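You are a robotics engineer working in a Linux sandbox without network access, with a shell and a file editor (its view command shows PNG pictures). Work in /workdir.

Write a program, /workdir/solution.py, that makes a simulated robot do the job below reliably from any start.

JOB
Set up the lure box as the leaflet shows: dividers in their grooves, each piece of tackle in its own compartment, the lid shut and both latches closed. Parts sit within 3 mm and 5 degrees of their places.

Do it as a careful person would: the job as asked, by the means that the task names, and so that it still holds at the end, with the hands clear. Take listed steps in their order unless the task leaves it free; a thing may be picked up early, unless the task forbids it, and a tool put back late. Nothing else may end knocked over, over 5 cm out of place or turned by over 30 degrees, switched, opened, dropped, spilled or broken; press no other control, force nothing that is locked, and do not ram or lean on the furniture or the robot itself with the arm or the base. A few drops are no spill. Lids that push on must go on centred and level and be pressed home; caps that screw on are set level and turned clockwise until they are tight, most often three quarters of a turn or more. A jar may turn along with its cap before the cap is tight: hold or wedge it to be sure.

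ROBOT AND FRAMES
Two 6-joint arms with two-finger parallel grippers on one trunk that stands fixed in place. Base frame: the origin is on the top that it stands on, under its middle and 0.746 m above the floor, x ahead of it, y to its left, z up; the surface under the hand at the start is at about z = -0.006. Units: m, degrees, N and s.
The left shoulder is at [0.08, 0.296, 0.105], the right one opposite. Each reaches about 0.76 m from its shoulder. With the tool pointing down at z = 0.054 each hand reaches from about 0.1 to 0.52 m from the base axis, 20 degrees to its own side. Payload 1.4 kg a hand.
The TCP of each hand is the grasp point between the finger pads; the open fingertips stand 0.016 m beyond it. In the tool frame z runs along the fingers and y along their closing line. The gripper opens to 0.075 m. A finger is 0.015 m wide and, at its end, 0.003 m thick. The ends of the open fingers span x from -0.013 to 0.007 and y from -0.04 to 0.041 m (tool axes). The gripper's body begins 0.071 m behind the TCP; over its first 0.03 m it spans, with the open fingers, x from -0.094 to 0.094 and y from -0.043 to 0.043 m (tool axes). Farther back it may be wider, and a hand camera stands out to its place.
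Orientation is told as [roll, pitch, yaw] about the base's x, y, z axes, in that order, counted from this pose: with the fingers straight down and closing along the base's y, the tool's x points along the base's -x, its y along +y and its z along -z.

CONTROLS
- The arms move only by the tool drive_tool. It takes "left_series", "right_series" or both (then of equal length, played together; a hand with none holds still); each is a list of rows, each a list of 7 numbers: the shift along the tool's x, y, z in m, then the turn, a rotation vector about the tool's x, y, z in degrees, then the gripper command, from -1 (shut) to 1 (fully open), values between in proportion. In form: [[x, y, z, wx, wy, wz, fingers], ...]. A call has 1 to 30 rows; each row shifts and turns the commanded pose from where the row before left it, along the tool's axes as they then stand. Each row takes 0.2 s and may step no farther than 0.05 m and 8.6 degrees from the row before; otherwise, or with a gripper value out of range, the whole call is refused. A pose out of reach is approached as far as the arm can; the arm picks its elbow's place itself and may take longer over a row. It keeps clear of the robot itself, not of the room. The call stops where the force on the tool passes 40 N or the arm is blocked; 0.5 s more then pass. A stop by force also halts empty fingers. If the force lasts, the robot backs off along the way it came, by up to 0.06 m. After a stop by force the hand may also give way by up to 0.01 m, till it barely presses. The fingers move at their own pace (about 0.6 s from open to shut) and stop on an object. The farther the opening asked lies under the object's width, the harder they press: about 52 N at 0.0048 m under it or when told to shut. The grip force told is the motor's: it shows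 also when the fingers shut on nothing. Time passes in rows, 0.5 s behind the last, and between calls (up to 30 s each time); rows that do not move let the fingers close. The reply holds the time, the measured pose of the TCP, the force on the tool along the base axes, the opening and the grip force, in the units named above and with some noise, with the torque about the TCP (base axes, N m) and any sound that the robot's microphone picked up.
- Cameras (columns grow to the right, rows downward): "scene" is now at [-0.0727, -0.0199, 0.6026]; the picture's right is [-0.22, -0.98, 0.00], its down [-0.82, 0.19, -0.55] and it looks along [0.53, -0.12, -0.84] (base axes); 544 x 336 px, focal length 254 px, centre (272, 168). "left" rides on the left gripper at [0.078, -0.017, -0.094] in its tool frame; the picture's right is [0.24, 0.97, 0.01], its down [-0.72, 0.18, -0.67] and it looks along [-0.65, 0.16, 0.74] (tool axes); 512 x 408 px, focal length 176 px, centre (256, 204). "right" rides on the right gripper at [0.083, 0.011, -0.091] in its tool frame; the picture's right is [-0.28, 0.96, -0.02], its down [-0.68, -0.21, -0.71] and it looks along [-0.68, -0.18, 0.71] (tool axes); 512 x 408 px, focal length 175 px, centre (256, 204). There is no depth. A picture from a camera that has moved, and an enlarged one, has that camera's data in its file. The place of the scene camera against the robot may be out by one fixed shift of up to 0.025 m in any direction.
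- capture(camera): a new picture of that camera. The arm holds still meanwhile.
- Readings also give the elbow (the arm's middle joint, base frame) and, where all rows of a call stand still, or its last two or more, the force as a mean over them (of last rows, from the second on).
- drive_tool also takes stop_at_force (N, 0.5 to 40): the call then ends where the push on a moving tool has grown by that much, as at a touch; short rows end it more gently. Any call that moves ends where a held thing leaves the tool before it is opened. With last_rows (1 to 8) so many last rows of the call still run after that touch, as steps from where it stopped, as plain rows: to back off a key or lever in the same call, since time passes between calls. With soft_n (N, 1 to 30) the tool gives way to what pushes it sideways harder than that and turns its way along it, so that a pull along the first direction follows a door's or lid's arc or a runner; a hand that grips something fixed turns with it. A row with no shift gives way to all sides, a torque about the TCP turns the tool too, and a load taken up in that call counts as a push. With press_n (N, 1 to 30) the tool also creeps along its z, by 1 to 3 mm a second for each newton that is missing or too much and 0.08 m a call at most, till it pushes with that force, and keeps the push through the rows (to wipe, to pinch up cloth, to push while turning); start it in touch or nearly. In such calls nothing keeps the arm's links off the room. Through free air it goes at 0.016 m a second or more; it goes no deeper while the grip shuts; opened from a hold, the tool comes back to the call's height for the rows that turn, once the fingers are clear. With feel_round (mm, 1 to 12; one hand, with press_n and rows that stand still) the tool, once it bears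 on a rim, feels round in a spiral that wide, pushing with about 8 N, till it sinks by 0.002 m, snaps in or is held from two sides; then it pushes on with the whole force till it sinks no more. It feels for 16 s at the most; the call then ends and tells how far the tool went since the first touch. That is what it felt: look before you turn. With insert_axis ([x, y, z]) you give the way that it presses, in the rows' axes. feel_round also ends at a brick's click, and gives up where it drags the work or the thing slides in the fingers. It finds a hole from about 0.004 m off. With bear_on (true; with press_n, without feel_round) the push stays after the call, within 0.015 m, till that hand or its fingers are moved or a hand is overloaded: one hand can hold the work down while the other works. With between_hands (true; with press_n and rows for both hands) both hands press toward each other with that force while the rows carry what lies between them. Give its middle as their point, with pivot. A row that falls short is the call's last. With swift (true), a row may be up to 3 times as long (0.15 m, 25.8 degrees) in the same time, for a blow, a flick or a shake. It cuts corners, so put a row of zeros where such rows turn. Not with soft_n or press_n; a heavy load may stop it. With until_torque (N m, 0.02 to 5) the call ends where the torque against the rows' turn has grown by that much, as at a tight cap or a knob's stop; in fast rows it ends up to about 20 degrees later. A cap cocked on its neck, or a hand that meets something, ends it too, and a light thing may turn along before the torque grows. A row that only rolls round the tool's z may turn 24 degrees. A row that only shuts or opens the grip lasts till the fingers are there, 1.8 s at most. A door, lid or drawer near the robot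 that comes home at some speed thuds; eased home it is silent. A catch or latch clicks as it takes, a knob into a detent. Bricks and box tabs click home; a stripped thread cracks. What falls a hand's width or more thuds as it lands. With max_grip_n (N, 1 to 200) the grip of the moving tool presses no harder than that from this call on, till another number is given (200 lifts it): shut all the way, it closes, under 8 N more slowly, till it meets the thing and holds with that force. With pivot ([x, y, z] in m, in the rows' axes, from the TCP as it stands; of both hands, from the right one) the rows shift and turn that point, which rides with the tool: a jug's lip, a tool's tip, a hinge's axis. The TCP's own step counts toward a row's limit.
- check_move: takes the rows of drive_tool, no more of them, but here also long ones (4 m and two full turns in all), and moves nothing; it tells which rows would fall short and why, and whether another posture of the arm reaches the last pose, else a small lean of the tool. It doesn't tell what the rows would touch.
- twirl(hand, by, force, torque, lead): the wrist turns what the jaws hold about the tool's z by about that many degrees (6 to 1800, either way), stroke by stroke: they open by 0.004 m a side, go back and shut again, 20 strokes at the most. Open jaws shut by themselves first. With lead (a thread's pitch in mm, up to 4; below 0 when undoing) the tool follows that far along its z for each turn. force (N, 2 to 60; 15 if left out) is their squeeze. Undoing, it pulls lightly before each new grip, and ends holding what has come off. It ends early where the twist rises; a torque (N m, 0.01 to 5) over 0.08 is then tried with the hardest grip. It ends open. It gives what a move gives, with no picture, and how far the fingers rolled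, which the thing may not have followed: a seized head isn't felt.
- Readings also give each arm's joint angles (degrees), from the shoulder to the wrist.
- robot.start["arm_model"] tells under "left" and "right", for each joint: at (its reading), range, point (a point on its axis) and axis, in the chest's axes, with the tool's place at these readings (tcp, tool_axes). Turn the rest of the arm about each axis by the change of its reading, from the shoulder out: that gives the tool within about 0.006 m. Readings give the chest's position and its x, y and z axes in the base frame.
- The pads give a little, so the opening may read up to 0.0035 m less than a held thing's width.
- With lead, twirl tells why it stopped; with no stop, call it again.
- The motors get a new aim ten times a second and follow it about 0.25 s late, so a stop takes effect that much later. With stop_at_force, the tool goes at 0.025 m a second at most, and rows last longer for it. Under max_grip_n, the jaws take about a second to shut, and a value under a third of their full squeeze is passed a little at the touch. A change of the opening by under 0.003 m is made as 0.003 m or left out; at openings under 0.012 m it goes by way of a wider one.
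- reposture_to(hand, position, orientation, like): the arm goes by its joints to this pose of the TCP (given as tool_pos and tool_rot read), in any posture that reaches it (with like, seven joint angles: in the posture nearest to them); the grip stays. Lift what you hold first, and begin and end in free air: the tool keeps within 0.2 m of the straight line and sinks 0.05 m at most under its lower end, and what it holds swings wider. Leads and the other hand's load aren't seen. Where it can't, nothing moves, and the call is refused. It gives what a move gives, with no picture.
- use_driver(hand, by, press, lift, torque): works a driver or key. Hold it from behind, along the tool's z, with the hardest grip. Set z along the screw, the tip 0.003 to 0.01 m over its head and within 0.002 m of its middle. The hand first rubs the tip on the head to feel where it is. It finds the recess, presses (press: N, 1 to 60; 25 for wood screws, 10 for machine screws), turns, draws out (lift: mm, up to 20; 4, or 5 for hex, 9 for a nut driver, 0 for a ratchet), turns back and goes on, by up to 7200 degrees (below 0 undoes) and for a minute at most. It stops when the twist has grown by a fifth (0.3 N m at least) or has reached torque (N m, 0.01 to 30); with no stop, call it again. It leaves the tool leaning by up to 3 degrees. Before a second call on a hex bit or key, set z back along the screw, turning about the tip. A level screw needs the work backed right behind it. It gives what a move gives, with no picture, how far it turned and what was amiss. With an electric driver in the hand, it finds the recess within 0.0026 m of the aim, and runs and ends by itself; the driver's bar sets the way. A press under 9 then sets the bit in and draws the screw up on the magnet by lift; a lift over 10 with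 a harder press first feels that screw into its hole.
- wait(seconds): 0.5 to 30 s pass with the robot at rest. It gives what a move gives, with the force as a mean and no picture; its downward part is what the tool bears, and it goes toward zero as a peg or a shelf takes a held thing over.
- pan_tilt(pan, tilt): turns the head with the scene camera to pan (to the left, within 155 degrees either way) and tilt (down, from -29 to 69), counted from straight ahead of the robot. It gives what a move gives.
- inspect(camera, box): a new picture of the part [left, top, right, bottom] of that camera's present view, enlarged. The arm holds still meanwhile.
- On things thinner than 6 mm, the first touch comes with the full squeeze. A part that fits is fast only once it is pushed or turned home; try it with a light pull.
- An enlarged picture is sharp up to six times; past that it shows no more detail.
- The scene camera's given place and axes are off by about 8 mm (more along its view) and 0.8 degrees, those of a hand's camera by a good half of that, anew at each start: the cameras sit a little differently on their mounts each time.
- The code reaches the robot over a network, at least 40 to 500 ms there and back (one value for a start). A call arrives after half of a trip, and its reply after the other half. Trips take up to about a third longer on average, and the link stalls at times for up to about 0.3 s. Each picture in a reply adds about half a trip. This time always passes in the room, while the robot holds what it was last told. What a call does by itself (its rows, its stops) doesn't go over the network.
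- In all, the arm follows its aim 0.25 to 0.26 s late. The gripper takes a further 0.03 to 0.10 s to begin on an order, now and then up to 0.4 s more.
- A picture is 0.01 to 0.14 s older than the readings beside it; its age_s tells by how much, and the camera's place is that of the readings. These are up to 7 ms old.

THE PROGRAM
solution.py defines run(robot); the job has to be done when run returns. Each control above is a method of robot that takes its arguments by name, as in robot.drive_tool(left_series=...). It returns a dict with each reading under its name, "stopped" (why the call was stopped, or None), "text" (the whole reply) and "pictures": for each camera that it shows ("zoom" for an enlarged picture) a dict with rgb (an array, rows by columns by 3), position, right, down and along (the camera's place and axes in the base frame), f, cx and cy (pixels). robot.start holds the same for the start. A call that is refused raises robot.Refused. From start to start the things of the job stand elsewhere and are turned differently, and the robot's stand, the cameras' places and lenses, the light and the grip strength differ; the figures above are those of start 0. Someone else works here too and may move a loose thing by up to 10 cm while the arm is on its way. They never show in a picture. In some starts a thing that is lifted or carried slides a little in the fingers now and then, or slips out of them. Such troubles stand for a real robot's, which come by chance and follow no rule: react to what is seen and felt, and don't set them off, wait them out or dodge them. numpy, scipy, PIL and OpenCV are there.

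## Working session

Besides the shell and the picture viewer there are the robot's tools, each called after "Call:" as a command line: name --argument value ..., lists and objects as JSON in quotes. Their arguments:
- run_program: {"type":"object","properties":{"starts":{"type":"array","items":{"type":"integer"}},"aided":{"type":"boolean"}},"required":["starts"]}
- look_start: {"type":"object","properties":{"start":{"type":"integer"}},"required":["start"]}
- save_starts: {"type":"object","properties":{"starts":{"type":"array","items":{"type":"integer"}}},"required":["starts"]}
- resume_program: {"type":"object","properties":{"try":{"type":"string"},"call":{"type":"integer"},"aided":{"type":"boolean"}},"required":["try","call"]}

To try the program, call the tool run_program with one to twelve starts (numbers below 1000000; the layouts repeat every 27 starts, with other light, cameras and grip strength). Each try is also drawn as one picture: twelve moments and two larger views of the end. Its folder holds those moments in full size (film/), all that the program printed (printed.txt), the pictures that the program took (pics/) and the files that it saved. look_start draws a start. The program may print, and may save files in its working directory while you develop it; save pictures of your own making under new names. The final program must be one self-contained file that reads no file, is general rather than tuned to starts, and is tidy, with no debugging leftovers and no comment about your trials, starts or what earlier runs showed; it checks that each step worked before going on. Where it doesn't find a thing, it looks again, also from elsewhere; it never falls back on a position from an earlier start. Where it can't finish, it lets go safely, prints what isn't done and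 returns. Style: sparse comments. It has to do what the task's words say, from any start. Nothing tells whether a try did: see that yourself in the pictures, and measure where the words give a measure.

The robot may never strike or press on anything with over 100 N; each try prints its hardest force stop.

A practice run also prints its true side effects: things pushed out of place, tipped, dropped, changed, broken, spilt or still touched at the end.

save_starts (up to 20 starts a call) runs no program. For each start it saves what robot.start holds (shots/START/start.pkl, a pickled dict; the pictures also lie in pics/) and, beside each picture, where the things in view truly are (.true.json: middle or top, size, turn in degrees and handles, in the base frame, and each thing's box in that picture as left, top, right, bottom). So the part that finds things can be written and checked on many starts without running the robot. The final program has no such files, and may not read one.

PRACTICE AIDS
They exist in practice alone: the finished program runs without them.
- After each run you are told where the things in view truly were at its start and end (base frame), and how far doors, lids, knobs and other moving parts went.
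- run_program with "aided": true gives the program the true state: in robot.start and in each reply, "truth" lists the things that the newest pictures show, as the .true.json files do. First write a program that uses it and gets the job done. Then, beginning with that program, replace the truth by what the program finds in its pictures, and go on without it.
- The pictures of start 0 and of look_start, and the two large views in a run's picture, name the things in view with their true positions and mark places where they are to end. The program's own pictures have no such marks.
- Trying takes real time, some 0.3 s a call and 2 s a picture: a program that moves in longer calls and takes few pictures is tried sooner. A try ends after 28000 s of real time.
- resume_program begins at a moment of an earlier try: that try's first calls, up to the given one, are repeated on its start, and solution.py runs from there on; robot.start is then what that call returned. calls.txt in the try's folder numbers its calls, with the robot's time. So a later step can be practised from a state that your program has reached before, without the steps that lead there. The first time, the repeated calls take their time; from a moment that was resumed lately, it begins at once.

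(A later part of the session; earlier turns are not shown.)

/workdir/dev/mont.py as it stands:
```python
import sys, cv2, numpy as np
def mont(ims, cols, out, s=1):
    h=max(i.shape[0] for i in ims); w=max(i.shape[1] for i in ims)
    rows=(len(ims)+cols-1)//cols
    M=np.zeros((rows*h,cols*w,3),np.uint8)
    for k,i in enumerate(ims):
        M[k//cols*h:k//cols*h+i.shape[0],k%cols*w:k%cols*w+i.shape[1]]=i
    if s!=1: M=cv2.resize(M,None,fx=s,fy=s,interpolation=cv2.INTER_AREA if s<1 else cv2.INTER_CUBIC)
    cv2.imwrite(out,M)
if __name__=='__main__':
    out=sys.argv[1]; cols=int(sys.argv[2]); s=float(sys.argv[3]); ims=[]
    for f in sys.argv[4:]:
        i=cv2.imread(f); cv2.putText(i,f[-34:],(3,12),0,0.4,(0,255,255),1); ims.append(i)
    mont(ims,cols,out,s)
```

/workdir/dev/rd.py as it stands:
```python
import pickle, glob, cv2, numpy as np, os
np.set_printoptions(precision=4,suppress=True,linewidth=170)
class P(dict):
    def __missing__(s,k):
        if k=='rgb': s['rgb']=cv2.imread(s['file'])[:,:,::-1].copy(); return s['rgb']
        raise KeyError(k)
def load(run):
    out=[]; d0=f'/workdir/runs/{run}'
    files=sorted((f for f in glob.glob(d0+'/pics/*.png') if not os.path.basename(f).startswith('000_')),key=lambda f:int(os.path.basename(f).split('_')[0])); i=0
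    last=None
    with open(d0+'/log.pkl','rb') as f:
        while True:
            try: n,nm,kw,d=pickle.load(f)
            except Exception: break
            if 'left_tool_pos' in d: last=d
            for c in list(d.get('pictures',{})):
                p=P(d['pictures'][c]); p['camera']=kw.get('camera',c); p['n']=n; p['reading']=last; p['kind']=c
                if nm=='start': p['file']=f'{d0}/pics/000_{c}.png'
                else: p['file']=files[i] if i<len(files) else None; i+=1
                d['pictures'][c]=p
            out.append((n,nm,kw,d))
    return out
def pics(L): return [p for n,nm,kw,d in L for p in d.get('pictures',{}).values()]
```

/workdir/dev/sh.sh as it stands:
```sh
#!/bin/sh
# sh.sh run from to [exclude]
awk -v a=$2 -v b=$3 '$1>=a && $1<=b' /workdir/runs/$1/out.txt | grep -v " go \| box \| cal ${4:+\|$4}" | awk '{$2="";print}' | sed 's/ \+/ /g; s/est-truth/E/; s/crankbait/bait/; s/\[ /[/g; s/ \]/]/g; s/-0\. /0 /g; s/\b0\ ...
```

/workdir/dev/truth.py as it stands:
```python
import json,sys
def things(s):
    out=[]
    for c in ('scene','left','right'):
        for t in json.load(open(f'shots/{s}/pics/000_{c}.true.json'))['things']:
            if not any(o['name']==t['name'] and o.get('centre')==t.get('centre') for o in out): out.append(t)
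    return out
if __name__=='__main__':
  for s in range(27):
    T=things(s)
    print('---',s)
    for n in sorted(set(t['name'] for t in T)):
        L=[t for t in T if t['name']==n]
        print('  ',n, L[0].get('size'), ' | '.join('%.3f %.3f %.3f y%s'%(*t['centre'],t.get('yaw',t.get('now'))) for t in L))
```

```bash
cd /workdir/dev; cat v.py w.py; cat p5_find.py | sed -n 1,125p; sed -n 15,26p ../runs/041_start420/out.txt | cut -c1-120
```

```text
"""v.py run call... : the pictures of these calls"""
import sys
from rd import *
import os
if os.path.exists('/tmp/a.png'): os.remove('/tmp/a.png')
def sheet(ims,w=480,h=380,per=3):
    out=[]
    for im in ims:
        k=min(w/im.shape[1],h/im.shape[0]); im=cv2.resize(im,None,fx=k,fy=k,interpolation=cv2.INTER_AREA); out.append(cv2.copyMakeBorder(im,0,h+1-im.shape[0],0,w+1-im.shape[1],0))
    out+=[out[0]*0]*(-len(out)%per if len(out)>per else 0)
    cv2.imwrite('/tmp/a.png',np.vstack([np.hstack(out[i:i+per]) for i in range(0,len(out),per)]))
if __name__=='__main__':
    ims=[]
    for a in sys.argv[1:]:
        if '_' in a: P={p['n']:p for p in pics(load(a))}; continue
        a=str(min(P,key=lambda n:abs(n-int(a)-.1))); im=cv2.imread(P[int(a)]['file']); im=(255*(im/255)**.75).astype('u1'); cv2.putText(im,a,(5,20),0,.6,(255,0,255),2); ims.append(im)
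    sheet(ims)
"""w.py run method call... [run method call...]: present code from the snapshots just before these calls, fits drawn"""
from snap import *
from v import sheet
ims=[]; watch(ims); lib.LOG[:]=[print]
for a in sys.argv[1:]:
    if '_start' in a: run=a
    elif not a.isdigit(): method=a
    else:
        i,job,args=list(snaps(run,method,int(a)-6,int(a)-1))[-1]; job.rig.robot.i=i; n=len(ims)
        try: getattr(job,method)(*args)
        except (Trouble,Replay.End) as e: print('->',repr(e))
        for im in ims[n:]: cv2.putText(im,a,(5,45),0,.6,(255,0,255),2)
sheet(ims[:12],400,320,4)

# ---------------------------------------------------------------- colours

HUES = {'red': (2, 16), 'orange': (24, 19), 'yellow': (50, 12), 'blue': (217, 19), 'purple': (269, 23), 'pink': (332, 22)}
SHADES = {'cool': [-1, 0, 1], 'warm': [1, -0.5, -0.5], 'dark': [-0.33, -0.33, -0.33]}


def ramp(x, a, b):
    return np.clip((x - a) / (b - a), 0, 1)


def table_colour(view):
    """The colour of the table top: that of the lighter, plain and pale parts of the picture."""
    rgb, grey = view.rgb[::3, ::3], cv2.blur(view.grey, (3, 3))[::3, ::3]
    uv = np.dstack(np.meshgrid(np.arange(0, view.size[0], 3), np.arange(0, view.size[1], 3)))
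    plain = ndimage.maximum_filter(grey, 3) < 1.12 * ndimage.minimum_filter(grey, 3) + 3
    good = plain & (view.hidden[::3, ::3] == 0) & (rgb.min(2) > 0.6 * rgb.max(2)) & (view.rays(uv)[..., 2] < -0.4)
    good = good if good.sum() > 30 else np.ones_like(good)
    return np.median(rgb[good & (grey >= 0.65 * np.percentile(grey[good], 90))], axis=0) + 1


def layer(view, name):
    """How much each pixel has the named colour or look, mostly from 0 to 1. The table counts as white."""
    if name not in view.layers:
        view.layers[name] = np.float32(new_layer(view, name))
    return view.layers[name]


def new_layer(view, name):
    if name == 'hsv':
        return cv2.cvtColor(np.float32((cv2.GaussianBlur(view.rgb, (0, 0), 0.7) + 3) / view.white), cv2.COLOR_RGB2HSV)
    if name in SHADES:
        return np.log(cv2.GaussianBlur(view.rgb, (0, 0), 0.7) + 10) @ SHADES[name]
    hue, saturation, light = cv2.split(layer(view, 'hsv'))

    def near(middle, width):
        return ramp(np.abs(wrap(hue - middle)), 1.4 * width, 0.7 * width)

    if name in HUES:
        if view.veil is not None:
            saturation = saturation * (1 + view.paint(np.zeros_like(view.hidden), corners(view.veil)) / 400)
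        return near(*HUES[name]) * ramp(saturation, *((0.15, 0.4) if 180 < HUES[name][0] < 300 else (0.28, 0.55))) * ramp(light, 0.12, 0.3)
    if name == 'green':
        return near(155, 35) * ramp(saturation, 0.07, 0.14) * ramp(saturation, 0.55, 0.4) * ramp(light, 0.95, 0.7)
    if name == 'dusky':
        return near(150, 45) * ramp(saturation, 0.015, 0.04) * ramp(saturation, 0.55, 0.4) * ramp(light, 0.85, 0.7)
    if name == 'olive':
        return near(80, 28) * ramp(saturation, 0.2, 0.35)
    if name == 'wood':
        return near(30, 18) * ramp(saturation, 0.1, 0.2) * ramp(saturation, 0.65, 0.52)
    if name == 'pale':
        return ramp(saturation, 0.25, 0.16) * ramp(light, 0.35, 0.5)
    if name == 'light':
        return np.log(np.clip(light, 0.2, 2))
    if name == 'busy':
        rough = cv2.morphologyEx(cv2.GaussianBlur(layer(view, 'light'), (0, 0), view.f / 600), cv2.MORPH_GRADIENT,
                                 np.ones((int(view.f / 120) * 2 + 1,) * 2))
        return ramp(rough, 0.12, 0.25)
    if name == 'plain':
        return layer(view, 'pale') * (1 - layer(view, 'busy'))
    if name == 'slats':
        return layer(view, 'busy') * np.maximum(layer(view, 'pale'), layer(view, 'wood'))
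    if name == 'ridge':
        ridge = layer(view, 'light') - cv2.GaussianBlur(layer(view, 'light'), (0, 0), view.f / 250)
        return np.tanh(8 * ridge) - layer(view, 'wood')
    raise KeyError(name)


# ---------------------------------------------------------------- searching with marks

def lattice(xs, ys, zs):
    return np.stack(np.meshgrid(xs, ys, zs, indexing='ij'), -1).reshape(-1, 3).astype(float)


def ring(radius, z, n=12):
    a = np.arange(n) * 2 * np.pi / n
    return np.c_[radius * np.cos(a), radius * np.sin(a), np.full(n, z)]


def gather(views, name, P, unseen=0.0):
    """A layer's mean value at points of the scene over the views that show them."""
    total, count = np.zeros(P.shape[:-1]), np.zeros(P.shape[:-1])
    for view in views:
        uv = np.clip(view.project(P), -9, 9999)
        seen = view.shows(uv)
        total += sample(layer(view, name), uv) * seen
        count += seen
    return np.where(count > 0, total / np.maximum(count, 1), unseen)


def seeds(views, name, z, allowed, most=500):
    """Points at the height z where the views have this look."""
    P = np.vstack([view.on_level(np.argwhere((layer(view, name) > 0.5) & (view.hidden == 0))[:, ::-1], z) for view in views])
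    P = P[allowed(P)]
    for cell in (0.003, 0.006, 0.012, 0.024, 0.048):
        P = P[np.unique(np.round(P[:, :2] / cell) @ [1, 1e4], return_index=True)[1]]
        if len(P) <= most:
            break
    return P


def spot(views, score, starts, z, turns, size, anchor=(0, 0), spread=0.01):
    """The pose on the table z that scores best, and its score.

    score(read) rates many poses at once; read(layer, points, unseen) gives the layer at points of the thing.
    The search begins with the thing's anchor at each of the starts, in so many turns.
    """
    rng = np.random.default_rng(0)

    def placed(X, points):
        c, s = np.cos(X[:, 2:]), np.sin(X[:, 2:])
        x, y = points[:, 0] - anchor[0], points[:, 1] - anchor[1]
        return np.dstack([X[:, :1] + c * x - s * y, X[:, 1:2] + s * x + c * y, 0 * c + z + points[:, 2]])

    def rate(X):
        return score(lambda name, points, unseen=0.0: gather(views, name, placed(X, points), unseen))

    if not len(starts):
        return None, -1.0
    X = np.repeat(np.asarray(starts, float), turns, axis=0)
    X[:, 2] = (np.arange(len(X)) + np.repeat(rng.random(len(starts)), turns)) * 2 * np.pi / turns * (turns > 1)
    step = np.array([spread, spread, min(np.pi / turns, 2 * spread / size) * (turns > 1)])
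    for keep in (60, 40, 25, 15, 10, 6, 4, 3, 1):
        values = np.concatenate([rate(part) for part in np.array_split(X, len(X) // 1000 + 1)])
        best = X[np.argsort(-values)[:keep]]
48 56 cal [0.478 0.568 0.49  0.544 0.521 0.49  0.574 0.421]
48 56 cal [0.    0.544 0.521 0.491 0.571 0.422 0.477 0.568]
48 56 found leader spool [ 0.424 -0.527  0.   ] 0.000 0.953 0.590
48 56 found orange crankbait [0.354 0.087 0.   ] -52.852 0.574 0.098
48 56 found red bobber [ 0.223 -0.23   0.   ] 0.000 0.713 0.610
48 56 found split shot tub [0.129 0.077 0.   ] 0.000 1.000 0.766
48 56 found yellow bobber [ 0.146 -0.238  0.   ] 0.000 1.000 0.713
48 56 found swivel tub [ 0.536 -0.236  0.   ] 0.000 1.000 0.699
48 56 found blue crankbait [0.18  0.167 0.   ] -122.631 0.997 0.313
48 56 found white crankbait [0.361 0.074 0.   ] 117.330 0.789 0.220
48 56 rack [ 0.493 -0.328  0.   ] -31.616 0.576 True 0.416
48 56 rack [ 0.493 -0.328  0.   ] -31.468 0.531 True 0.412
```

View /workdir/runs/041_start420/film.png

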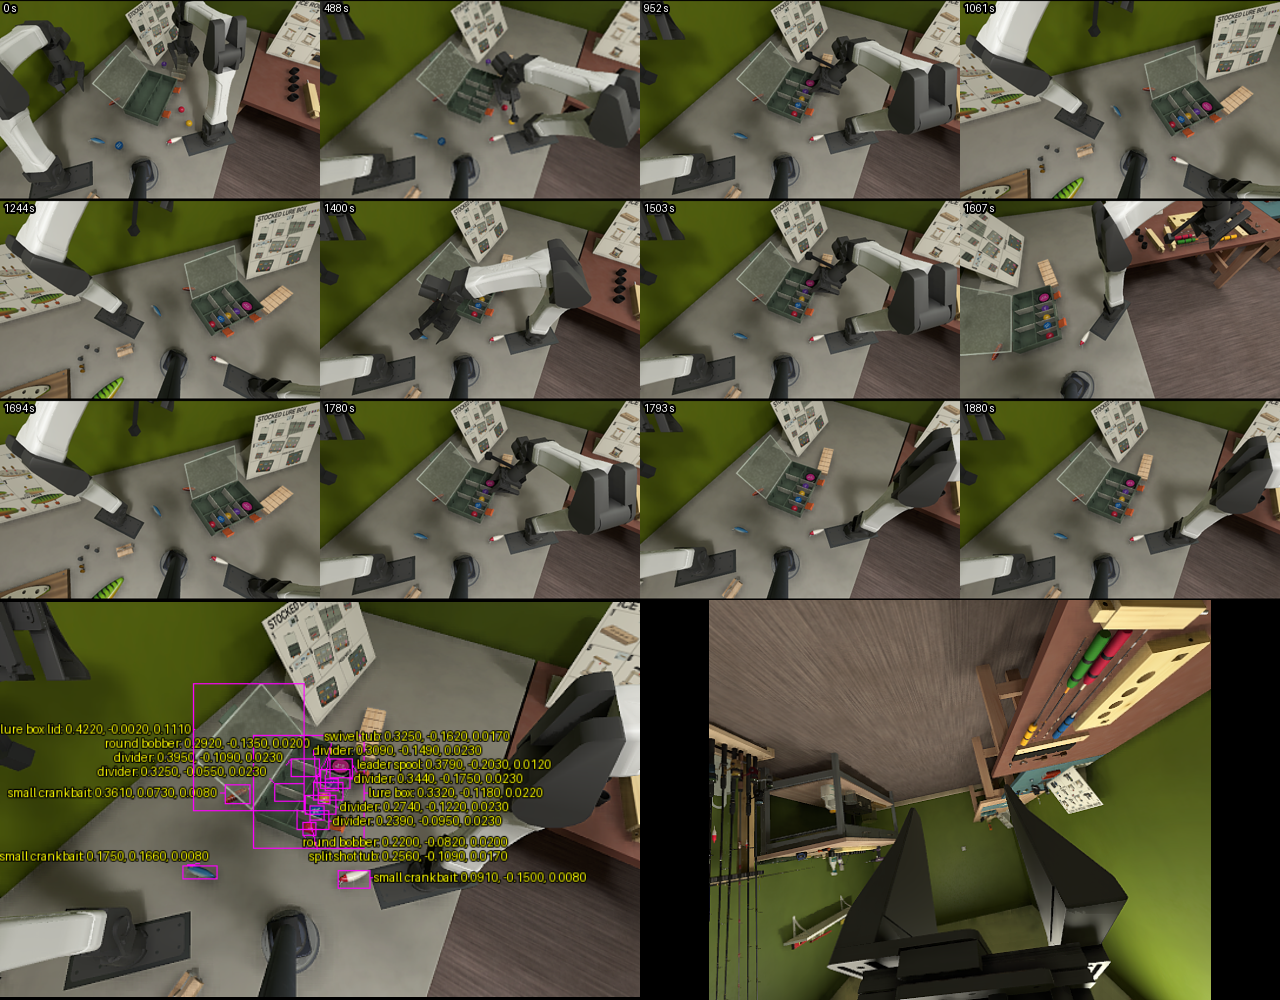

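```bash
cd /workdir/dev; sed -n 126,164p p5_find.py; cat snap.py; cat /tmp/snap.txt
```

```text
        X = np.vstack([best, best[np.arange(360) % len(best)] + rng.normal(size=(360, 3)) * step])
        step *= 0.68
    return pose(placed(best, np.zeros((1, 3)))[0, 0], rz(deg(best[0, 2]))), values.max()


def box_score(look):
    """A dark green oblong with two orange latches at its front."""
    def score(read):
        inside = lattice(np.linspace(-0.128, 0.128, 7), np.linspace(-0.078, 0.078, 5), [0.003, 0.043])
        outside = np.vstack([lattice([-0.16, 0.16], [-0.06, 0, 0.06], [0.02]), lattice([-0.12, -0.04, 0.04, 0.12], [-0.11, 0.11], [0.02])])
        latches = lattice([-0.085, -0.065, 0.065, 0.085], [-0.098, -0.11], [0.028])
        return read(look, inside, 0.35).mean(1) - 0.6 * read(look, outside, 0.1).mean(1) + 0.4 * read('orange', latches, 0.3).mean(1)
    return score


def wall_score(read):
    along = np.linspace(-0.8, 0.8, 40)
    return (read('olive', lattice(along, [0.012, 0.05], [0])) * read('pale', lattice(along, [-0.012, -0.05], [0]))).mean(1)


LEAFLET = pose(R=rx(-31.3))
LEAFLET_SIZE = (0.218, 0.302)
LEAFLET_PANELS = np.array([[-106, 51, 50, 29, 100], [103, 49, 52, 33, 100], [-160, 207, 22, 14, 100], [48, 210, 50, 24, 55],
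                           [-56, 141, 43, 25, 45], [49, 141, 43, 25, 40], [-160, 118, 22, 13, 50], [-57, 207, 22, 13, 50],
                           [152, 208, 22, 13, 50], [-65, 287, 142, 9, 50]]) / 1000


def leaflet_score(read):
    """The likeness to a white card with the leaflet's dark panels."""
    P = lattice(np.linspace(-0.228, 0.228, 24), [0], np.linspace(0.007, 0.311, 17))
    x, z, wide, high, dark = LEAFLET_PANELS.T
    shade = ((abs(P[:, :1] - x) < wide) & (abs(P[:, 2:] - z) < high)) @ dark + 0.04 * (abs(P[:, ::2]) > LEAFLET_SIZE).any(1)
    light = read('light', apply(LEAFLET, P), np.nan)
    seen = np.isfinite(light)
    count = seen.sum(1, keepdims=True) + 1e-6
    light = (np.nan_to_num(light) - np.nansum(light, 1, keepdims=True) / count) * seen
    return -unit(light) @ unit(shade - shade.mean())


"""snap.py run... : replays runs with their own code, pickles the Job at the entry of chosen methods.
snaps(run, method) then yields (call, job, args) made of the PRESENT code, wired to the logged replies."""
import sys,io,types,pickle,importlib.util,contextlib
import lib
from lib import *
METHODS='sight sight_held stow locate check_seats shut_lid close_latch recover keep survey fit_divider sight_box find_box put_back'.split()
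class Pk(pickle.Pickler):
    def persistent_id(s,o):
        if isinstance(o,(types.FunctionType,Replay,types.GeneratorType,itertools.chain)) or type(o).__name__ in('View','Shape'): return 'x'
        if isinstance(o,np.ndarray) and o.size>1e5: return 'x'
class Un(pickle.Unpickler):
    def persistent_load(s,i): return None
    def find_class(s,m,n): return getattr(lib,n) if m=='sol' else super().find_class(m,n)
class Truthful(Replay):
    last_text=''
    @property
    def seen_truth(s):
        now=[]; k=s.i
        while k>0 and not(now and s.L[k][1]=='drive_tool'): now+=(s.L[k][3].get('truth') or [])*bool(s.L[k][3].get('pictures')); k-=1
        return dict(now=now,**{'box':t for t in now if t['name']=='lure box'})
def make(run,until=1500):
    spec=importlib.util.spec_from_file_location('sol',f'/workdir/runs/{run}/solution.py'); S=importlib.util.module_from_spec(spec); sys.modules['sol']=S; spec.loader.exec_module(S)
    R=Replay(run); R.L=R.L[:until]; R.__dict__.update(seen_truth=None,last_text=''); out=[]
    for m in METHODS:
        def new(self,*a,m=m,old=getattr(S.Job,m,None)):
            f=io.BytesIO(); Pk(f).dump((self,a)); out.append((m,R.i,f.getvalue()))
            for e in R.L[1:max(1,R.i-30)]:
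                for p in e[3].get('pictures',{}).values(): p.pop('rgb',0)
            return old(self,*a)
        setattr(S.Job,m,new)
    try:
        with contextlib.redirect_stdout(io.StringIO()): S.run(R)
    except Replay.End: pass
    pickle.dump(out,open(f'/workdir/runs/{run}/snaps.pkl','wb')); print(run,R.i,len(R.L),len(out))
def snaps(run,method,lo=0,hi=1e9):
    if not os.path.exists(f'/workdir/runs/{run}/snaps.pkl'): make(run)
    R=Truthful(run); fresh={t.name:t for t in tackle_list()}
    for m,i,b in pickle.load(open(f'/workdir/runs/{run}/snaps.pkl','rb')):
        if m==method and lo<=i<=hi:
            job,a=Un(io.BytesIO(b)).load(); R.i=i; job.rig.robot=R; job.rig.lenses=dict(R.start['pictures'])
            for t in job.scene.tackle: t.__dict__.update(fresh[t.name].__dict__)
            job.__dict__.setdefault('begun',set())
            yield i,job,a
def watch(ims,keep=lambda:True):
    """draws every outline fit into ims"""
    old=lib.match
    def match(views,parts,T,sigma,screens=(),pivot=(0,0,0)):
        T1,q=old(views,parts,T,sigma,screens,pivot)
        for v in views if keep() else []:
            im=show(v)
            for s,at in parts: draw_shape(im,v,s,T@at,screens,(255,0,0)); draw_shape(im,v,s,T1@at,screens,(0,255,0))
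            cv2.putText(im,'q%.2f'%q,(5,20),0,.6,(255,0,255),2); ims.append(im)
        return T1,q
    lib.match=match
if __name__=='__main__':
    from multiprocessing import Pool
    with Pool(2,maxtasksperchild=1) as P: P.map(make,sys.argv[1:],1)
```

```bash
cd /workdir/dev; sed -n 184,210p p5_find.py; cat p5_match.py; sleep 200; cat /tmp/snap.txt
```

```text
    ends, past = (read('wood', lattice([-x, x], [-0.02, 0, 0.02], [RACK[2]]), 0.3) for x in (0.094, 0.125))
    return edges.mean(1) - 0.3 * beyond.mean(1) + 0.5 * (ends - past).mean(1) + rack_score(read)


def round_score(colour, radius, z):
    def score(read):
        inside = np.vstack([ring(0.8 * radius, z), ring(0.4 * radius, z, 5)])
        around_it = ring(1.5 * radius + 0.004, z, 16)
        return (read(colour, inside, 0.3).mean(1) - 3 * read(colour, around_it).mean(1) -
                0.4 * (1 - read('pale', ring(radius + 0.028, 0.01), 0.8).mean(1)))
    return score


def bait_score(colour):
    def score(read):
        flanks = np.vstack([lattice([-0.02, -0.007, 0.007, 0.02], [-0.02, 0.02], [0.009]), lattice([-0.041, 0.041], [0], [0.009])])
        bare = 0.4 * (1 - read('pale', flanks * [1.4, 1.7, 1], 0.8).mean(1))
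        if colour != 'white':
            body = np.vstack([lattice(np.linspace(-0.028, 0.028, 9), [0], [0.01]), lattice([-0.012, 0, 0.012], [-0.006, 0.006], [0.01])])
            return read(colour, body, 0.3).mean(1) - 1.5 * read(colour, flanks).mean(1) - bare
        head = read('red', lattice([-0.026, -0.021], [-0.004, 0, 0.004], [0.01]), 0.2).mean(1)
        along = np.linspace(-0.011, 0.021, 5)
        body, sides = lattice(along, [-0.002, 0.002], [0.012]), lattice(along, [-0.013, 0.013], [0.006])
        relief = np.clip(read('light', body) - read('light', sides), -0.3, 0.3).mean(1)
        return head * (0.3 + 0.4 * read('pale', body, 0.5).mean(1) + 1.5 * relief) - 2 * read('red', np.vstack([flanks, sides])).mean(1) - bare
    return score


# ---------------------------------------------------------------- matching outlines

class Shape:
    """Points along the edges of a convex solid. Its tint names a layer that is stronger inside than around it."""

    def __init__(self, points, tint=None):
        self.points, self.tint, hull, rows = points, tint, ConvexHull(points), []
        for i, k in np.argwhere(hull.neighbors > np.arange(len(hull.neighbors))[:, None]):
            faces = hull.equations[[i, hull.neighbors[i, k]], :3]
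            a, b = points[np.delete(hull.simplices[i], k)]
            if faces[0] @ faces[1] < 0.9999:
                n = max(1, int((75 if len(points) < 20 else 35) * np.sqrt(norm(b - a))))
                rows += [[a + (b - a) * (j + 0.5) / n, unit(b - a), *faces] for j in range(n)]
        self.edges = np.array(rows)

    def seen(self, view, T, screens):
        """The edge points that the view shows, and what each asks of the edge field."""
        P, along, one, other = self.edges.transpose(1, 0, 2)
        sight = unit(apply(inv(T), view.T[:3, 3]) - P)
        facing = (sight * one).sum(1) > 0, (sight * other).sum(1) > 0
        rim = facing[0] != facing[1]
        keep = rim | (facing[0] & ((one * other).sum(1) < 0.92))
        W = apply(T, P[keep])
        keep[keep] = view.shows(np.clip(view.project(W), -9, 9999), 2) & ~behind(W + 0.003 * unit(view.T[:3, 3] - W), view.T[:3, 3], screens)
        out = np.cross(along, sight)[keep]
        out *= np.sign((out * (one + other)[keep]).sum(1))[:, None]
        x, y = unit((out @ T[:3, :3].T @ view.T[:3, :3])[:, :2]).T
        share = rim[keep] * (0.6 if self.tint else 0.0)
        weight = norm(out, axis=1) * np.where(rim[keep], 1, 0.6)
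        return P[keep], np.c_[(1 - share) * (x * x - y * y), (1 - share) * 2 * x * y, -share * x, -share * y] * weight[:, None], weight.sum()


def edge_field(view, tint, blur):
    """For each pixel, the direction of the edges near it (as a doubled angle) and the slope of a layer."""
    def slope(image):
        return [cv2.Sobel(image, -1, 1 - k, k) / 8 for k in (0, 1)]

    if (tint, 0) not in view.layers:
        x, y = slope(view.logs)
        power = (x * x + y * y).mean(2)
        total = power + 6 * np.median(power) + 0.006 ** 2 + 0.25 * cv2.dilate(power, np.ones((5, 5)))
        # Under a wide blur, smooth shading would outweigh the edges.
        shading = 6 * cv2.morphologyEx(power, cv2.MORPH_OPEN, np.ones((9, 9)))
        u, v = slope(layer(view, tint or 'light'))
        steep = cv2.dilate(np.hypot(u, v), np.ones((5, 5))) + 0.04
        view.layers[tint, 0] = [np.dstack([1.25 * (x * x - y * y).mean(2) / t, 2.5 * (x * y).mean(2) / t, u / steep, v / steep])
                                for t in (total, total + shading)]
    if (tint, blur) not in view.layers:
        view.layers[tint, blur] = cv2.GaussianBlur(view.layers[tint, 0][blur > 2], (0, 0), blur) * np.float32(np.hypot(1, blur / 1.3))
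    return view.layers[tint, blur]


def match(views, parts, T, sigma, screens=(), pivot=(0, 0, 0)):
    """Fits the outlines of parts, each (shape, pose in the thing), for a thing that is near T.

    sigma is the doubt about T: shifts along and turns about its own axes at the pivot.
    Returns the pose and how well the edges agree (up to 1).
    """
    rng, sigma, P0 = np.random.default_rng(0), np.asarray(sigma, float), pose(pivot)
    mean, cov = np.zeros(6), np.eye(6) * 1.7
    span = np.vstack([corners(block(T @ at, s.points.min(0), s.points.max(0))) for s, at in parts])
    views = [view.cropped(np.c_[span, np.full(len(span), 0.012 + 3 * sigma[:3].max())]) for view in views]
    for count in [320] + [160] * 21 + [1]:
        X = mean + rng.normal(size=(count, 6)) @ np.linalg.cholesky(cov).T * (np.arange(count) > 0)[:, None]
        poses = np.tile(np.eye(4), (count, 1, 1))
        poses[:, :3, 3], poses[:, :3, :3] = (X * sigma)[:, :3], Rotation.from_rotvec((X * sigma)[:, 3:]).as_matrix()
        poses = T @ P0 @ poses @ inv(P0)
        hiding = list(screens) + [block(poses[0] @ at, s.points.min(0), s.points.max(0)) for s, at in parts if len(s.points) < 20]
        value, quality = -(X * X).sum(1) / 2, []
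        for view in views:
            M, got, most = np.float32(inv(view.T) @ poses), 0.0, 1e-6
            for shape, at in parts:
                P, wanted, weight = shape.seen(view, poses[0] @ at, hiding if len(parts) > 1 else screens)
                if len(P):
                    uv = view.pixels(np.float32(apply(at, P)) @ M[:, :3, :3].transpose(0, 2, 1) + M[:, None, :3, 3])
                    blur = 2 ** int(np.clip(np.log2(0.5 * np.median(norm(uv.std(0), axis=1)) + 1e-6), 0, 4))
                    got, most = got + (sample(edge_field(view, shape.tint, blur), uv) * wanted).sum((1, 2)), most + weight
            value = value + 40 * got / max(most, 40)
            quality += [got[0] / most] if most > 15 else []
        best = X[np.argsort(-value)[:20]]
        cov = 0.35 * cov + 0.6 * (best - mean).T @ (best - mean) / len(best)
        mean = np.average(best, axis=0, weights=1 / np.arange(3, 3 + len(best)))
    return poses[0], np.mean(quality or [0.0])


def best_fit(fits):
    return max(fits, key=lambda fit: fit[1])
041_start421 676 677 179
```

```bash
cd /workdir/dev; ./sh.sh 041_start302 360 480 "hover\|down\|gripped" | cut -c1-140 | head -40; grep -h " held .* tilt" ../runs/041*/out.txt | wc -l; for r in 304 307 417 419; do awk '/== stow the (red|yellow)/{f=1} /== stow the s/{f=0} f' ../runs/041_start$r/out.txt | grep "held\|take\|TROU" | awk '{$2="";print}' | sed 's/ \+/ /g; s/est-truth/E/;s/yaw 0.0//' | cut -c1-130; done
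```

```text
400 TROUBLE the red bobber is not where it was
400 plan red bobber 5.330 9.356 -inf
408 stopover 7.130 [0.5 -0.3 -0.005]
412 sight 0.060
141
206 take red bobber 13.550 right (-15, 0, 0) 13.550 moved [ 0.9 -2.4 0.3 0. 0. 0. ] E [ 1.5 -0.5 -0.1]  tilt 0
217 held 0.448 [ 0.6 -0.9 0.7 0. -0. -0. ] E [ 1. -0.2 1.3]  tilt 1
273 take yellow bobber 12.904 right (-22, 0, 0) None moved [9.8 6.4 1.7 0. 0. 0. ] E [ 3.3 11.8 1.3]  tilt 0
273 TROUBLE the yellow bobber is not where it was
285 take yellow bobber 13.100 right (-30, 0, 30) 13.100 moved [-3.3 -6.5 -1.3 0. 0. 0. ] E [ 5.3 4.7 -0. ]  tilt 0
295 held 0.449 [-1.5 -1.5 0.2 0. 0. 0. ] E [2.2 1.5 0.7]  tilt 0
301 take yellow bobber 13.550 right (-15, 0, 0) 13.550 moved [ 0.2 -1.1 -0.2 0. 0. 0. ] E [ 1.4 0.2 -0.2]  tilt 0
312 held 0.489 [ 10. -0.1 3.9 -0. -41. 0. ] E [ 0. 0.5 -1.5]  tilt 0
312 TROUBLE the yellow bobber has turned in the fingers
315 held 0.446 [ 0.6 -10.9 2.3 -40.7 0. -0.1] E [ 1.6 0.4 -2.1]  tilt 45
315 TROUBLE the yellow bobber has turned in the fingers
322 held 0.408 [ 1.1 -0.4 -1.1 -0. -0. 0. ] E [ 5. -0.7 -2.9]  tilt 0
341 take yellow bobber 6.436 right (-15, 0, 0) 5.972 moved [-0.2 0.3 0. 0. 0. -0. ] E [ 0.1 0.2 -0.1]  tilt 0
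259 take red bobber 13.322 right (-22, 0, 345) 13.259 moved [2. 1.1 0.4 0. 0. 0. ] E [ 0.1 1.1 -0.2]  tilt 0
271 held 0.552 [-1.5 -0.1 -0. 0. 0. 0. ] E [-1.6 0.7 -1.2]  tilt 1
326 take yellow bobber 12.920 right (-36, 0, 330) 12.920 moved [ 2.1 -5.4 0.5 0. 0. 0. ] E [ 4.9 -3.3 -0. ]  tilt 0
336 held 0.468 [-1.5 -0.2 1.5 0. -0. 0. ] E [2.2 0.3 0.6]  tilt 0
342 take yellow bobber 13.550 right (-15, 0, 0) 13.550 moved [-0.7 -0. -0.1 0. 0. 0. ] E [ 0.5 -1.2 -0.1]  tilt 0
352 held 0.512 [ 9.1 -0.3 4.2 -0. -39.2 -0. ] E [-0.6 -0.5 -0.2]  tilt 0
352 TROUBLE the yellow bobber has turned in the fingers
355 held 0.456 [-0.2 0.3 -2.7 -0. 0. -0. ] E [ 0.8 -2.5 -1.3]  tilt 35
361 take yellow bobber 13.550 right (-15, 0, 0) 13.550 moved [-3.2 3.5 -0.1 0. 0. 0. ] E [ 2. -2.4 0.9]  tilt 42
372 held 0.369 [-0. -0.4 0.1 -0. 0. -0. ] E [ 0.2 -2.2 0.8]  tilt 43
387 take yellow bobber 9.146 right (-22, 0, 0) 8.597 moved [ 0.4 0. -0. 0. 0. -0.1] E [ 0.3 -1.6 0.9]  tilt 42
256 take red bobber 13.550 right (-15, 0, 0) 13.550 moved [0.7 3. 0. 0. 0. 0. ] E [-2.6 1.5 0. ]  tilt 0
268 held 0.570 [-2.3 0.4 -2.4 -0. 0. -0. ] E [-1. 0.6 -1.4]  tilt 0
284 take red bobber 11.879 right (-15, 0, 180) 11.536 moved [-0.2 0.1 0. 0. 0. -0.1] E [-0.7 0.5 -0.1]  tilt 0
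342 take yellow bobber 9.272 right (-42, 20, 330) 9.304 moved [-0.2 -1.8 -0.2 0. 0. 0. ] E [-1.5 -4.3 -0.1]  tilt 0
351 held 0.471 [ 1.7 1.9 -0.7 0. 0. -0. ] E [ 0.6 -1. -1. ]  tilt 1
357 take yellow bobber 13.550 right (-15, 0, 0) 13.550 moved [-1.1 -2.1 -0.1 0. 0. 0. ] E [-0.9 -1.1 -0.1]  tilt 0
368 held 0.484 [ 2.7 -0.3 -2.3 -0. -0. 0. ] E [ 2.3 -0.3 -1.8]  tilt 0
385 take yellow bobber 11.284 right (-15, 0, 0) 11.154 moved [ 0.1 -0.2 0. 0. 0. -0.1] E [-0.5 -0.1 -0.1]  tilt 0
247 take red bobber 13.550 right (-15, 0, 0) 13.550 moved [-0.2 -0.5 0.1 0. 0. 0. ] E [ 0.2 -1.3 -0.1]  tilt 0
260 held 0.448 [ 2.8 -0. -0.3 0. -0. -0. ] E [ 1.9 0.8 -1.4]  tilt 1
278 take red bobber 8.686 right (-15, 0, 0) 9.525 moved [ 0.5 -0.4 0. 0. 0. 0. ] E [-0.8 1. -0. ]  tilt 0
323 take yellow bobber 13.550 right (-15, 0, 0) 13.550 moved [1.2 1.3 0.3 0. 0. 0. ] E [-1.4 0.7 -0.2]  tilt 0
333 held 0.416 [ 0.4 -0.3 -0.5 -0. 0. 0. ] E [-0.6 0.5 0.1]  tilt 0
```

```bash
cd /workdir/dev; cat b12.py b13.py; sleep 100; cat /tmp/snap.txt; pgrep -f snap.py; python3 v.py 041_start304 309 311 041_start307 349 351 041_start417 365 367
```

```text
"""b12.py word run... : sight and held fits of these things, present code against logged"""
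from snap import *
import re,time
word=sys.argv[1]
def one(run):
    text=open(f'/workdir/runs/{run}/out.txt').read(); out=[]; res=[]
    lib.LOG[:]=[out.append]
    for meth in ('sight_held','sight'):
      for i,job,(th,*a) in snaps(run,meth):
        if not re.search(word,th.name) or th.slot is not None: continue
        out.clear()
        try: getattr(job,meth)(th,*a)
        except (Trouble,Replay.End,KeyError,TypeError,AssertionError,AttributeError) as e: pass
        c=job.rig.robot.i
        for l in out:
            k=l.split()[0]
            if k in('held','seat','sight'):
                o=re.search(r'^%d \d+ (%s .*)(\n.*)'%(c,k),text,re.M)
                if not o: continue
                o=o.group(1)+(o.group(2) if k=='sight' else '')
                if k=='sight' and th.T is not None: l+=' '+check(job,th,th.T)
                f=lambda s:(float(re.search(r'-?\d\.\d\d\d',s).group(0)),np.array(re.search(r'est-truth \[([^]]*)\]',s).group(1).split(),float),s.split('tilt')[-1])
                try: res.append((run,c,k,f(o),f(l),th.name.split()[-1]))
                except AttributeError: pass
    return res
if __name__=='__main__':
    from multiprocessing import Pool
    with Pool(2,maxtasksperchild=1) as P: R=sum(P.map(one,sys.argv[2:],1),[])
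    for k,n in sorted({(x[2],x[5]) for x in R}):
        r=[x for x in R if x[2]==k and x[5]==n]
        for j in (3,4): print(k,n,len(r),'q',np.percentile([x[j][0] for x in r],[0,5,50]).round(2),'rms',np.sqrt(np.mean([x[j][1]**2 for x in r],0)).round(2))
    for r in R:
        if norm(r[3][1]-r[4][1])>1.8 or r[4][0]<min(.33,r[3][0]-.06): print(*r)
from snap import *
def one(run):
    res=[]; m2=lib.match; got=[]
    def m(views,parts,T,sigma,screens=(),pivot=(0,0,0)):
        got.append((views[0],T,sigma,screens,pivot)); return m2(views,parts,T,sigma,screens,pivot)
    lib.match=m
    for meth in ('sight','check_seats'):
      for i,job,(th,*a) in snaps(run,meth):
        if meth=='sight' and ('bobber' not in th.name or th.seat is None): continue
        if meth!='sight' and th[0].name=='divider': continue
        w=job.rig.wide(a[0].side) if meth=='sight' else None
        if w is None:
            R=job.rig.robot
            while R.L[R.i+1][1]!='capture': job.rig.call(R.L[R.i+1][1])
            w=job.rig.wide('right'); th=th[0]
        job.sight_box(w); got.clear()
        try: job.sight_seat(th,w)
        except Exception: continue
        v,T,sigma,screens,pivot=got[0]; row=[]
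        if not check(job,th,T).endswith('tilt 0'): continue
        d=unit((T[:3,3]-v.T[:3,3])*[1,1,0])@job.scene.B[:3,:3]
        for r,c,b in PAR:
            rings=[ring(r*np.cos(a),c+r*np.sin(a),32) for a in rad(np.arange(-64,90,12))]
            parts=[(s,pose()) for s in (Shape(np.vstack(rings[4:]),th.mark),Shape(np.vstack(rings)),disc(.003,b-.0001,b,n=10))]
            T1,q=m2([v],parts,T,sigma,screens,pivot); e=np.array(re.search(r'\[([^]]*)\]',check(job,th,T1)).group(1).split(),float); row.append((q,e@d,norm(e[:2])))
        res.append((meth,row))
    return res
PAR=[(r/1e3,c/1e3,b/1e3) for r,c,b in [(15.5,14,34),(15,14,34),(16,14,34),(15.5,13,34),(15.5,15,34),(15.5,13,33),(15.5,15,35),(15,13,34),(16,13,34),(15,13.5,34),(15,12,34)]]
if __name__=='__main__':
    from multiprocessing import Pool
    with Pool(2,maxtasksperchild=1) as P: R=sum(P.map(one,sys.argv[1:],1),[])
    for meth in ('sight','check_seats'):
        A=np.array([r[1] for r in R if r[0]==meth]); print(meth,len(A))
        for k,p in enumerate(PAR): print(p,'q %.3f bias %.2f sd %.2f rms %.2f'%(A[:,k,0].mean(),A[:,k,1].mean(),A[:,k,1].std(),np.sqrt((A[:,k,2]**2).mean())))
041_start421 676 677 179
041_start302 1274 1275 134
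041_start420 1500 1500 198
```

View /tmp/a.png

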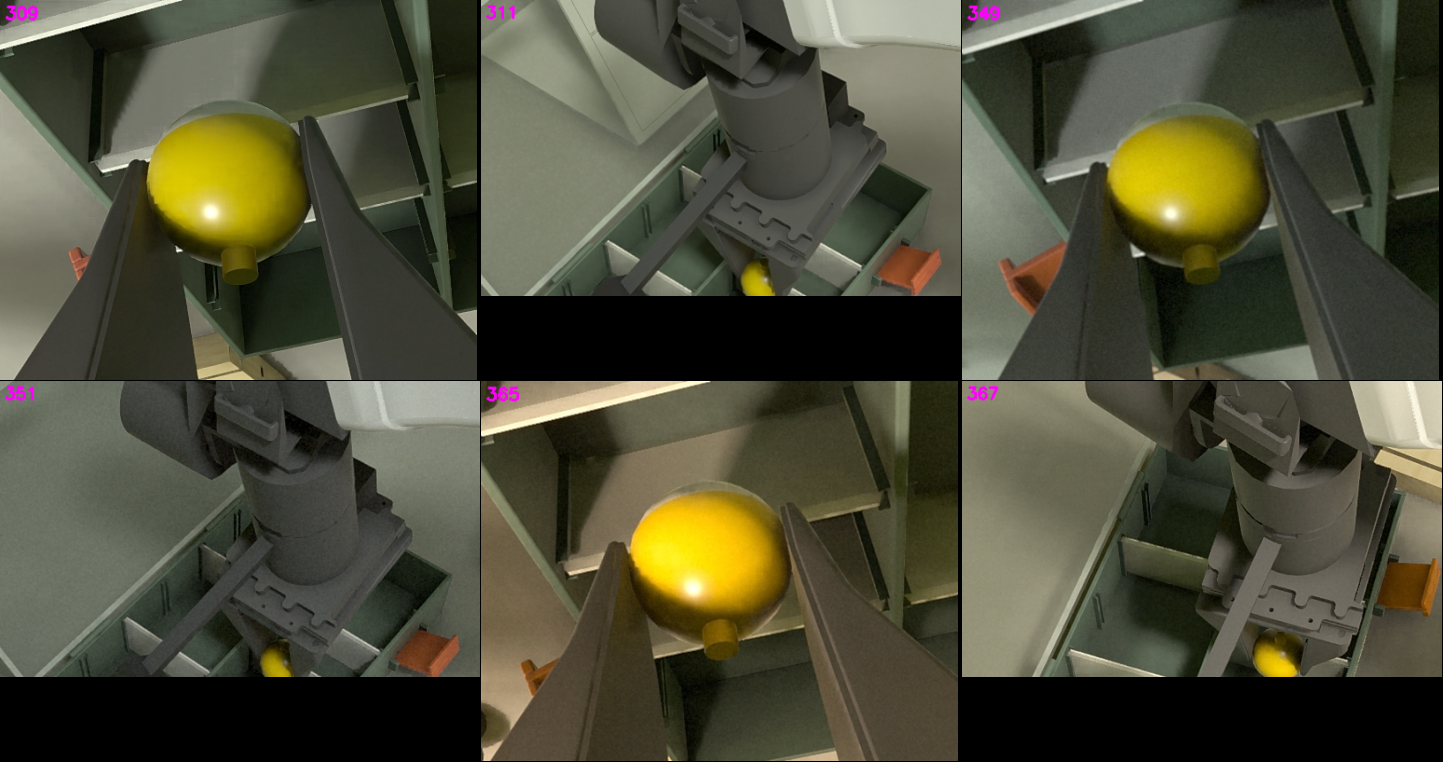

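```bash
cd /workdir/dev; python3 snap.py 041_start304 041_start307 041_start417 041_start419 041_start416 041_start418 2>&1 | tail -6; grep -h " held .* tilt" ../runs/0[34]*/out.txt | wc -l;  grep " held .* tilt [0-9][0-9]" ../runs/03[4-9]*/out.txt ../runs/04*/out.txt | sed 's/ \+/ /g; s/est-truth/E/; s/..\/runs\///; s/\/out.txt//' | cut -c1-130 | head -30
```

```text
041_start304 718 719 226
041_start307 712 713 218
041_start419 648 649 207
041_start417 771 772 220
041_start416 767 768 220
041_start418 838 839 229
970
034_start216:619 1125 held 0.148 [ 1.7 2.7 3.4 0. 6.3 -3.1] E [20.1 5.6 -3.5] yaw 3.1 tilt 39
034_start216:634 1147 held 0.112 [ 2.5 1.8 2.3 0. 6. -1.6] E [21.2 4.6 -3.6] yaw 4.5 tilt 39
034_start216:650 1170 held 0.069 [ 0.2 1.1 1.2 -0. 3. 1.6] E [19.2 4.2 -5.6] yaw 7.7 tilt 39
034_start216:666 1192 held 0.116 [ 2.4 2.4 2.1 -0. 6.2 -1.2] E [21.7 5.4 -4.8] yaw 5.1 tilt 39
034_start216:681 1214 held 0.079 [0.8 0.8 0.9 0. 2.1 0.7] E [19. 3.9 -5.2] yaw 7.0 tilt 39
034_start216:697 1236 held 0.130 [ 2.1 2.5 2.7 -0. 5.9 -1.6] E [21. 5.4 -3.8] yaw 4.6 tilt 39
034_start216:713 1258 held 0.071 [ 0.8 0.8 1.1 -0. 2.2 0.2] E [19.3 4.2 -5.2] yaw 6.6 tilt 39
034_start216:728 1279 held 0.147 [ 1.1 3.4 2.8 -0. 6.8 -1.9] E [19.6 6.1 -4. ] yaw 4.3 tilt 39
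034_start216:744 1302 held 0.098 [ 2. 2.2 2.2 -0. 6.8 -1.8] E [21.8 4.9 -4.7] yaw 4.4 tilt 39
034_start216:760 1324 held 0.119 [ 1.4 3.9 2.8 0. 5.6 -0.3] E [20.6 7.3 -3.8] yaw 6.7 tilt 39
034_start216:772 1341 held 0.084 [ 1.6 1.7 2.1 -0. 4.5 -1.4] E [21.1 4. -4.4] yaw 5.5 tilt 39
034_start216:785 1359 held 0.062 [ 0.7 1. 1.3 0. 1.5 -1.1] E [20.1 3.7 -5.5] yaw 6.2 tilt 39
034_start216:797 1377 held 0.088 [2.7 1.7 2. 0. 5.4 0.1] E [21.9 4.7 -4.9] yaw 7.2 tilt 39
034_start216:813 1400 held 0.096 [ 0.8 1.8 2.5 -0. 4.8 -2.8] E [20.8 4.7 -4. ] yaw 3.3 tilt 40
034_start216:829 1422 held 0.125 [ 1.9 2.7 1.9 -0. 4.7 -1.3] E [21.7 6.1 -4.5] yaw 4.6 tilt 40
034_start216:845 1445 held 0.104 [ 1.1 2. 2.2 0. 4.5 -2.6] E [21.1 5.4 -3.7] yaw 2.6 tilt 40
034_start216:859 1465 held 0.108 [ 1.1 2.5 1.9 0. 5.1 -1.1] E [21.8 4.3 -4.9] yaw 4.0 tilt 40
034_start216:875 1488 held 0.117 [ 1.6 3.2 1.5 0. 4.9 -0.4] E [21.6 5.9 -5.5] yaw 4.8 tilt 40
034_start216:891 1510 held 0.120 [ 1.2 2.7 1.6 0. 4.8 -1.5] E [21.8 4.7 -4.5] yaw 3.6 tilt 40
034_start216:907 1533 held 0.105 [ 1. 2. 2.2 0. 4.2 -1.6] E [21.6 4.7 -4.1] yaw 3.5 tilt 40
034_start216:923 1557 held 0.114 [ 1. 2. 1.7 -0. 4.6 -1.8] E [21.9 4.7 -5.1] yaw 2.4 tilt 40
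034_start216:939 1580 held 0.120 [ 1.2 1.8 2.1 -0. 4.4 -2.2] E [21.4 4.1 -4.2] yaw 2.0 tilt 40
034_start216:954 1602 held 0.111 [ 1.3 2.5 1.7 0. 5.3 -0.7] E [21.9 4.6 -5. ] yaw 3.5 tilt 40
034_start216:970 1626 held 0.085 [ 1.1 1.5 1.8 -0. 3.8 -1.4] E [21.1 3.6 -4.7] yaw 2.7 tilt 40
034_start216:986 1648 held 0.117 [ 1.4 1.9 1.9 0. 3.4 -2.3] E [22.2 4.4 -4.2] yaw 1.9 tilt 40
034_start216:1001 1670 held 0.105 [ 1.3 2.1 1.2 0. 4.3 -2. ] E [22.1 4.6 -4.9] yaw 2.1 tilt 40
034_start216:1017 1692 held 0.099 [ 1.3 2.6 1. 0. 4.5 -0.9] E [21.9 5.2 -5.7] yaw 3.5 tilt 40
034_start216:1033 1715 held 0.107 [ 1.8 2. 1.3 -0. 4.3 -1.8] E [22.2 5. -5.1] yaw 2.4 tilt 41
034_start216:1047 1735 held 0.074 [ 2. 1.2 1.2 0. 2.6 -1.8] E [22.2 3.4 -5.3] yaw 2.3 tilt 40
034_start216:1063 1758 held 0.114 [ 2. 2.3 1.3 -0. 3.5 -1.7] E [22.4 5.4 -5.1] yaw 2.5 tilt 41
```

```bash
cd /workdir/dev; sed -n 1,75p p2_see.py; ls ../runs/*/snaps.pkl | wc -l; python3 - <<'E'
from lib import *
L=load('041_start304')
for e in L[:60]:
    for t in (e[3].get('truth') or []):
        if 'bobber' in t['name']: print(t); raise SystemExit
E
grep -n "def draw_shape" -A14 lib.py; grep -n "def show" -A4 lib.py; df -h /tmp | tail -1
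```

```text
# ---------------------------------------------------------------- pictures

def camera_pose(pic):
    U, _, V = np.linalg.svd(np.array([pic['right'], pic['down'], pic['along']]).T)
    return pose(pic['position'], U @ V)


def sample(image, uv):
    uv = np.asarray(uv, np.float32)
    flat = uv.reshape(-1, 2)
    n = len(flat)
    grid = np.resize(flat, (n // 1024 + 1, 1024, 2)) if n > 1024 else np.resize(flat, (1, n + 1, 2))
    out = cv2.remap(image, grid, None, cv2.INTER_LINEAR, borderMode=cv2.BORDER_REPLICATE)
    return out.reshape(-1, *image.shape[2:])[:n].reshape(uv.shape[:-1] + image.shape[2:])


class View:
    """A picture, the best guess of its camera's pose, and a mask of what hides the scene.

    The veil is a clear solid that makes the colours behind it paler.
    """

    def __init__(self, pic, T):
        self.rgb = np.asarray(pic['rgb'], np.float32)
        self.grey = cv2.cvtColor(self.rgb, cv2.COLOR_RGB2GRAY)
        self.logs = np.log(cv2.GaussianBlur(self.rgb, (0, 0), 0.6) + 40)
        self.f, self.c, self.T = pic['f'], np.array([pic['cx'], pic['cy']]) - 0.5, T
        self.size = np.array(self.grey.shape[::-1])
        self.hidden, self.layers, self.white, self.veil = np.zeros(self.grey.shape, np.uint8), {}, None, None

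    def pixels(self, C):
        return self.c + self.f * C[..., :2] / np.maximum(C[..., 2:], 1e-3)

    def project(self, P):
        return self.pixels(apply(inv(self.T), P))

    def rays(self, uv):
        xy = (np.asarray(uv, float) - self.c) / self.f
        return unit(np.concatenate([xy, np.ones_like(xy[..., :1])], -1)) @ self.T[:3, :3].T

    def on_level(self, uv, z):
        d = self.rays(uv)
        return self.T[:3, 3] + d * (z - self.T[2, 3]) / np.minimum(d[..., 2:], -1e-3)

    def inside(self, uv, margin=0):
        return ((uv >= margin) & (uv <= self.size - 1 - margin)).all(-1)

    def shows(self, uv, margin=0):
        return self.inside(uv, margin) & (sample(self.hidden, uv) == 0)

    def paint(self, mask, points, grow=0.0):
        """Fills the outline of a convex solid given by points or balls."""
        points = np.asarray(points, float)
        C = apply(inv(self.T), points[:, :3])
        radius = grow + (points[:, 3] if points.shape[1] > 3 else np.zeros(len(C)))
        if radius.any():
            C = (C[:, None] + radius[:, None, None] * STAR).reshape(-1, 3)
        front = C[:, 2] > 0.01
        if not front.any():
            return mask
        if not front.all():
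            a, b = C[front][::max(1, front.sum() // 24), None], C[~front][None, ::max(1, (~front).sum() // 24)]
            cut = a + (b - a) * (a[..., 2:] - 0.01) / (a[..., 2:] - b[..., 2:])
            C = np.vstack([C[front], cut.reshape(-1, 3)])
        hull = cv2.convexHull(np.clip(self.pixels(C), -2e6, 2e6).astype(np.float32))
        return cv2.fillConvexPoly(mask, np.round(hull).astype(np.int32), 255)

    def hide(self, points, grow=0.0):
        self.paint(self.hidden, points, grow)

    def cropped(self, balls):
        """The part of the view around these balls."""
        left, top, w, h = cv2.boundingRect(self.paint(np.zeros_like(self.hidden), balls))
        part, view = np.s_[top:top + h + 8, left:left + w + 8], copy.copy(self)
67
{'name': 'round bobber', 'centre': [0.495, -0.186, 0.014], 'size': [0.031, 0.031, 0.034], 'yaw': -95.0, 'tilt': 0, 'foot_top_z': [-0.003, 0.031]}
96:def draw_shape(im,v,shape,T,screens=(),col=(0,0,255)):
97-    for p in v.project(apply(T,shape.seen(v,T,screens)[0])): cv2.circle(im,tuple(np.round(p*16).astype(int)),10,col,-1,cv2.LINE_AA,4)
98-MM=np.array([1e3]*3+[57.3]*3)
99-def local(A,B): D=inv(A)@B; return (np.r_[D[:3,3],rotvec(D[:3,:3])]*MM).round(1)
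100-
101-LAYOUTS=pickle.load(open('/workdir/dev/layouts.pkl','rb'))
102-def fake_job(n):
103-    """a Job whose scene holds the true layout"""
104-    job=Job(Still(n)); o=LAYOUTS[n]; sc=job.scene; job.known.rough_box=o['B']; z=o['B'][2,3]
105-    job.arms['right'].calibrated=True
106-    for a in job.arms.values(): a.links=a.read=a.parked.copy()
107-    flat=lambda P:pose([*P[:2,3],z],P[:3,:3]); it=list(o['items'])
108-    for t in sc.tackle:
109-        k=[i for i,(nm,P) in enumerate(it) if nm==t.name or (nm.split()[-1]==t.name.split()[-1]!='tub')]
110-        if k: t.T=flat(it.pop(k[0])[1])
54:def show(v,hid=True):
55-    im=v.rgb[:,:,::-1].clip(0,255).astype('u1').copy()
56-    if hid: cv2.drawContours(im,cv2.findContours(v.hidden,cv2.RETR_LIST,cv2.CHAIN_APPROX_NONE)[0],-1,(0,255,255),1)
57-    return im
58-
/dev/vda        252G   11G   71G  14% /
```

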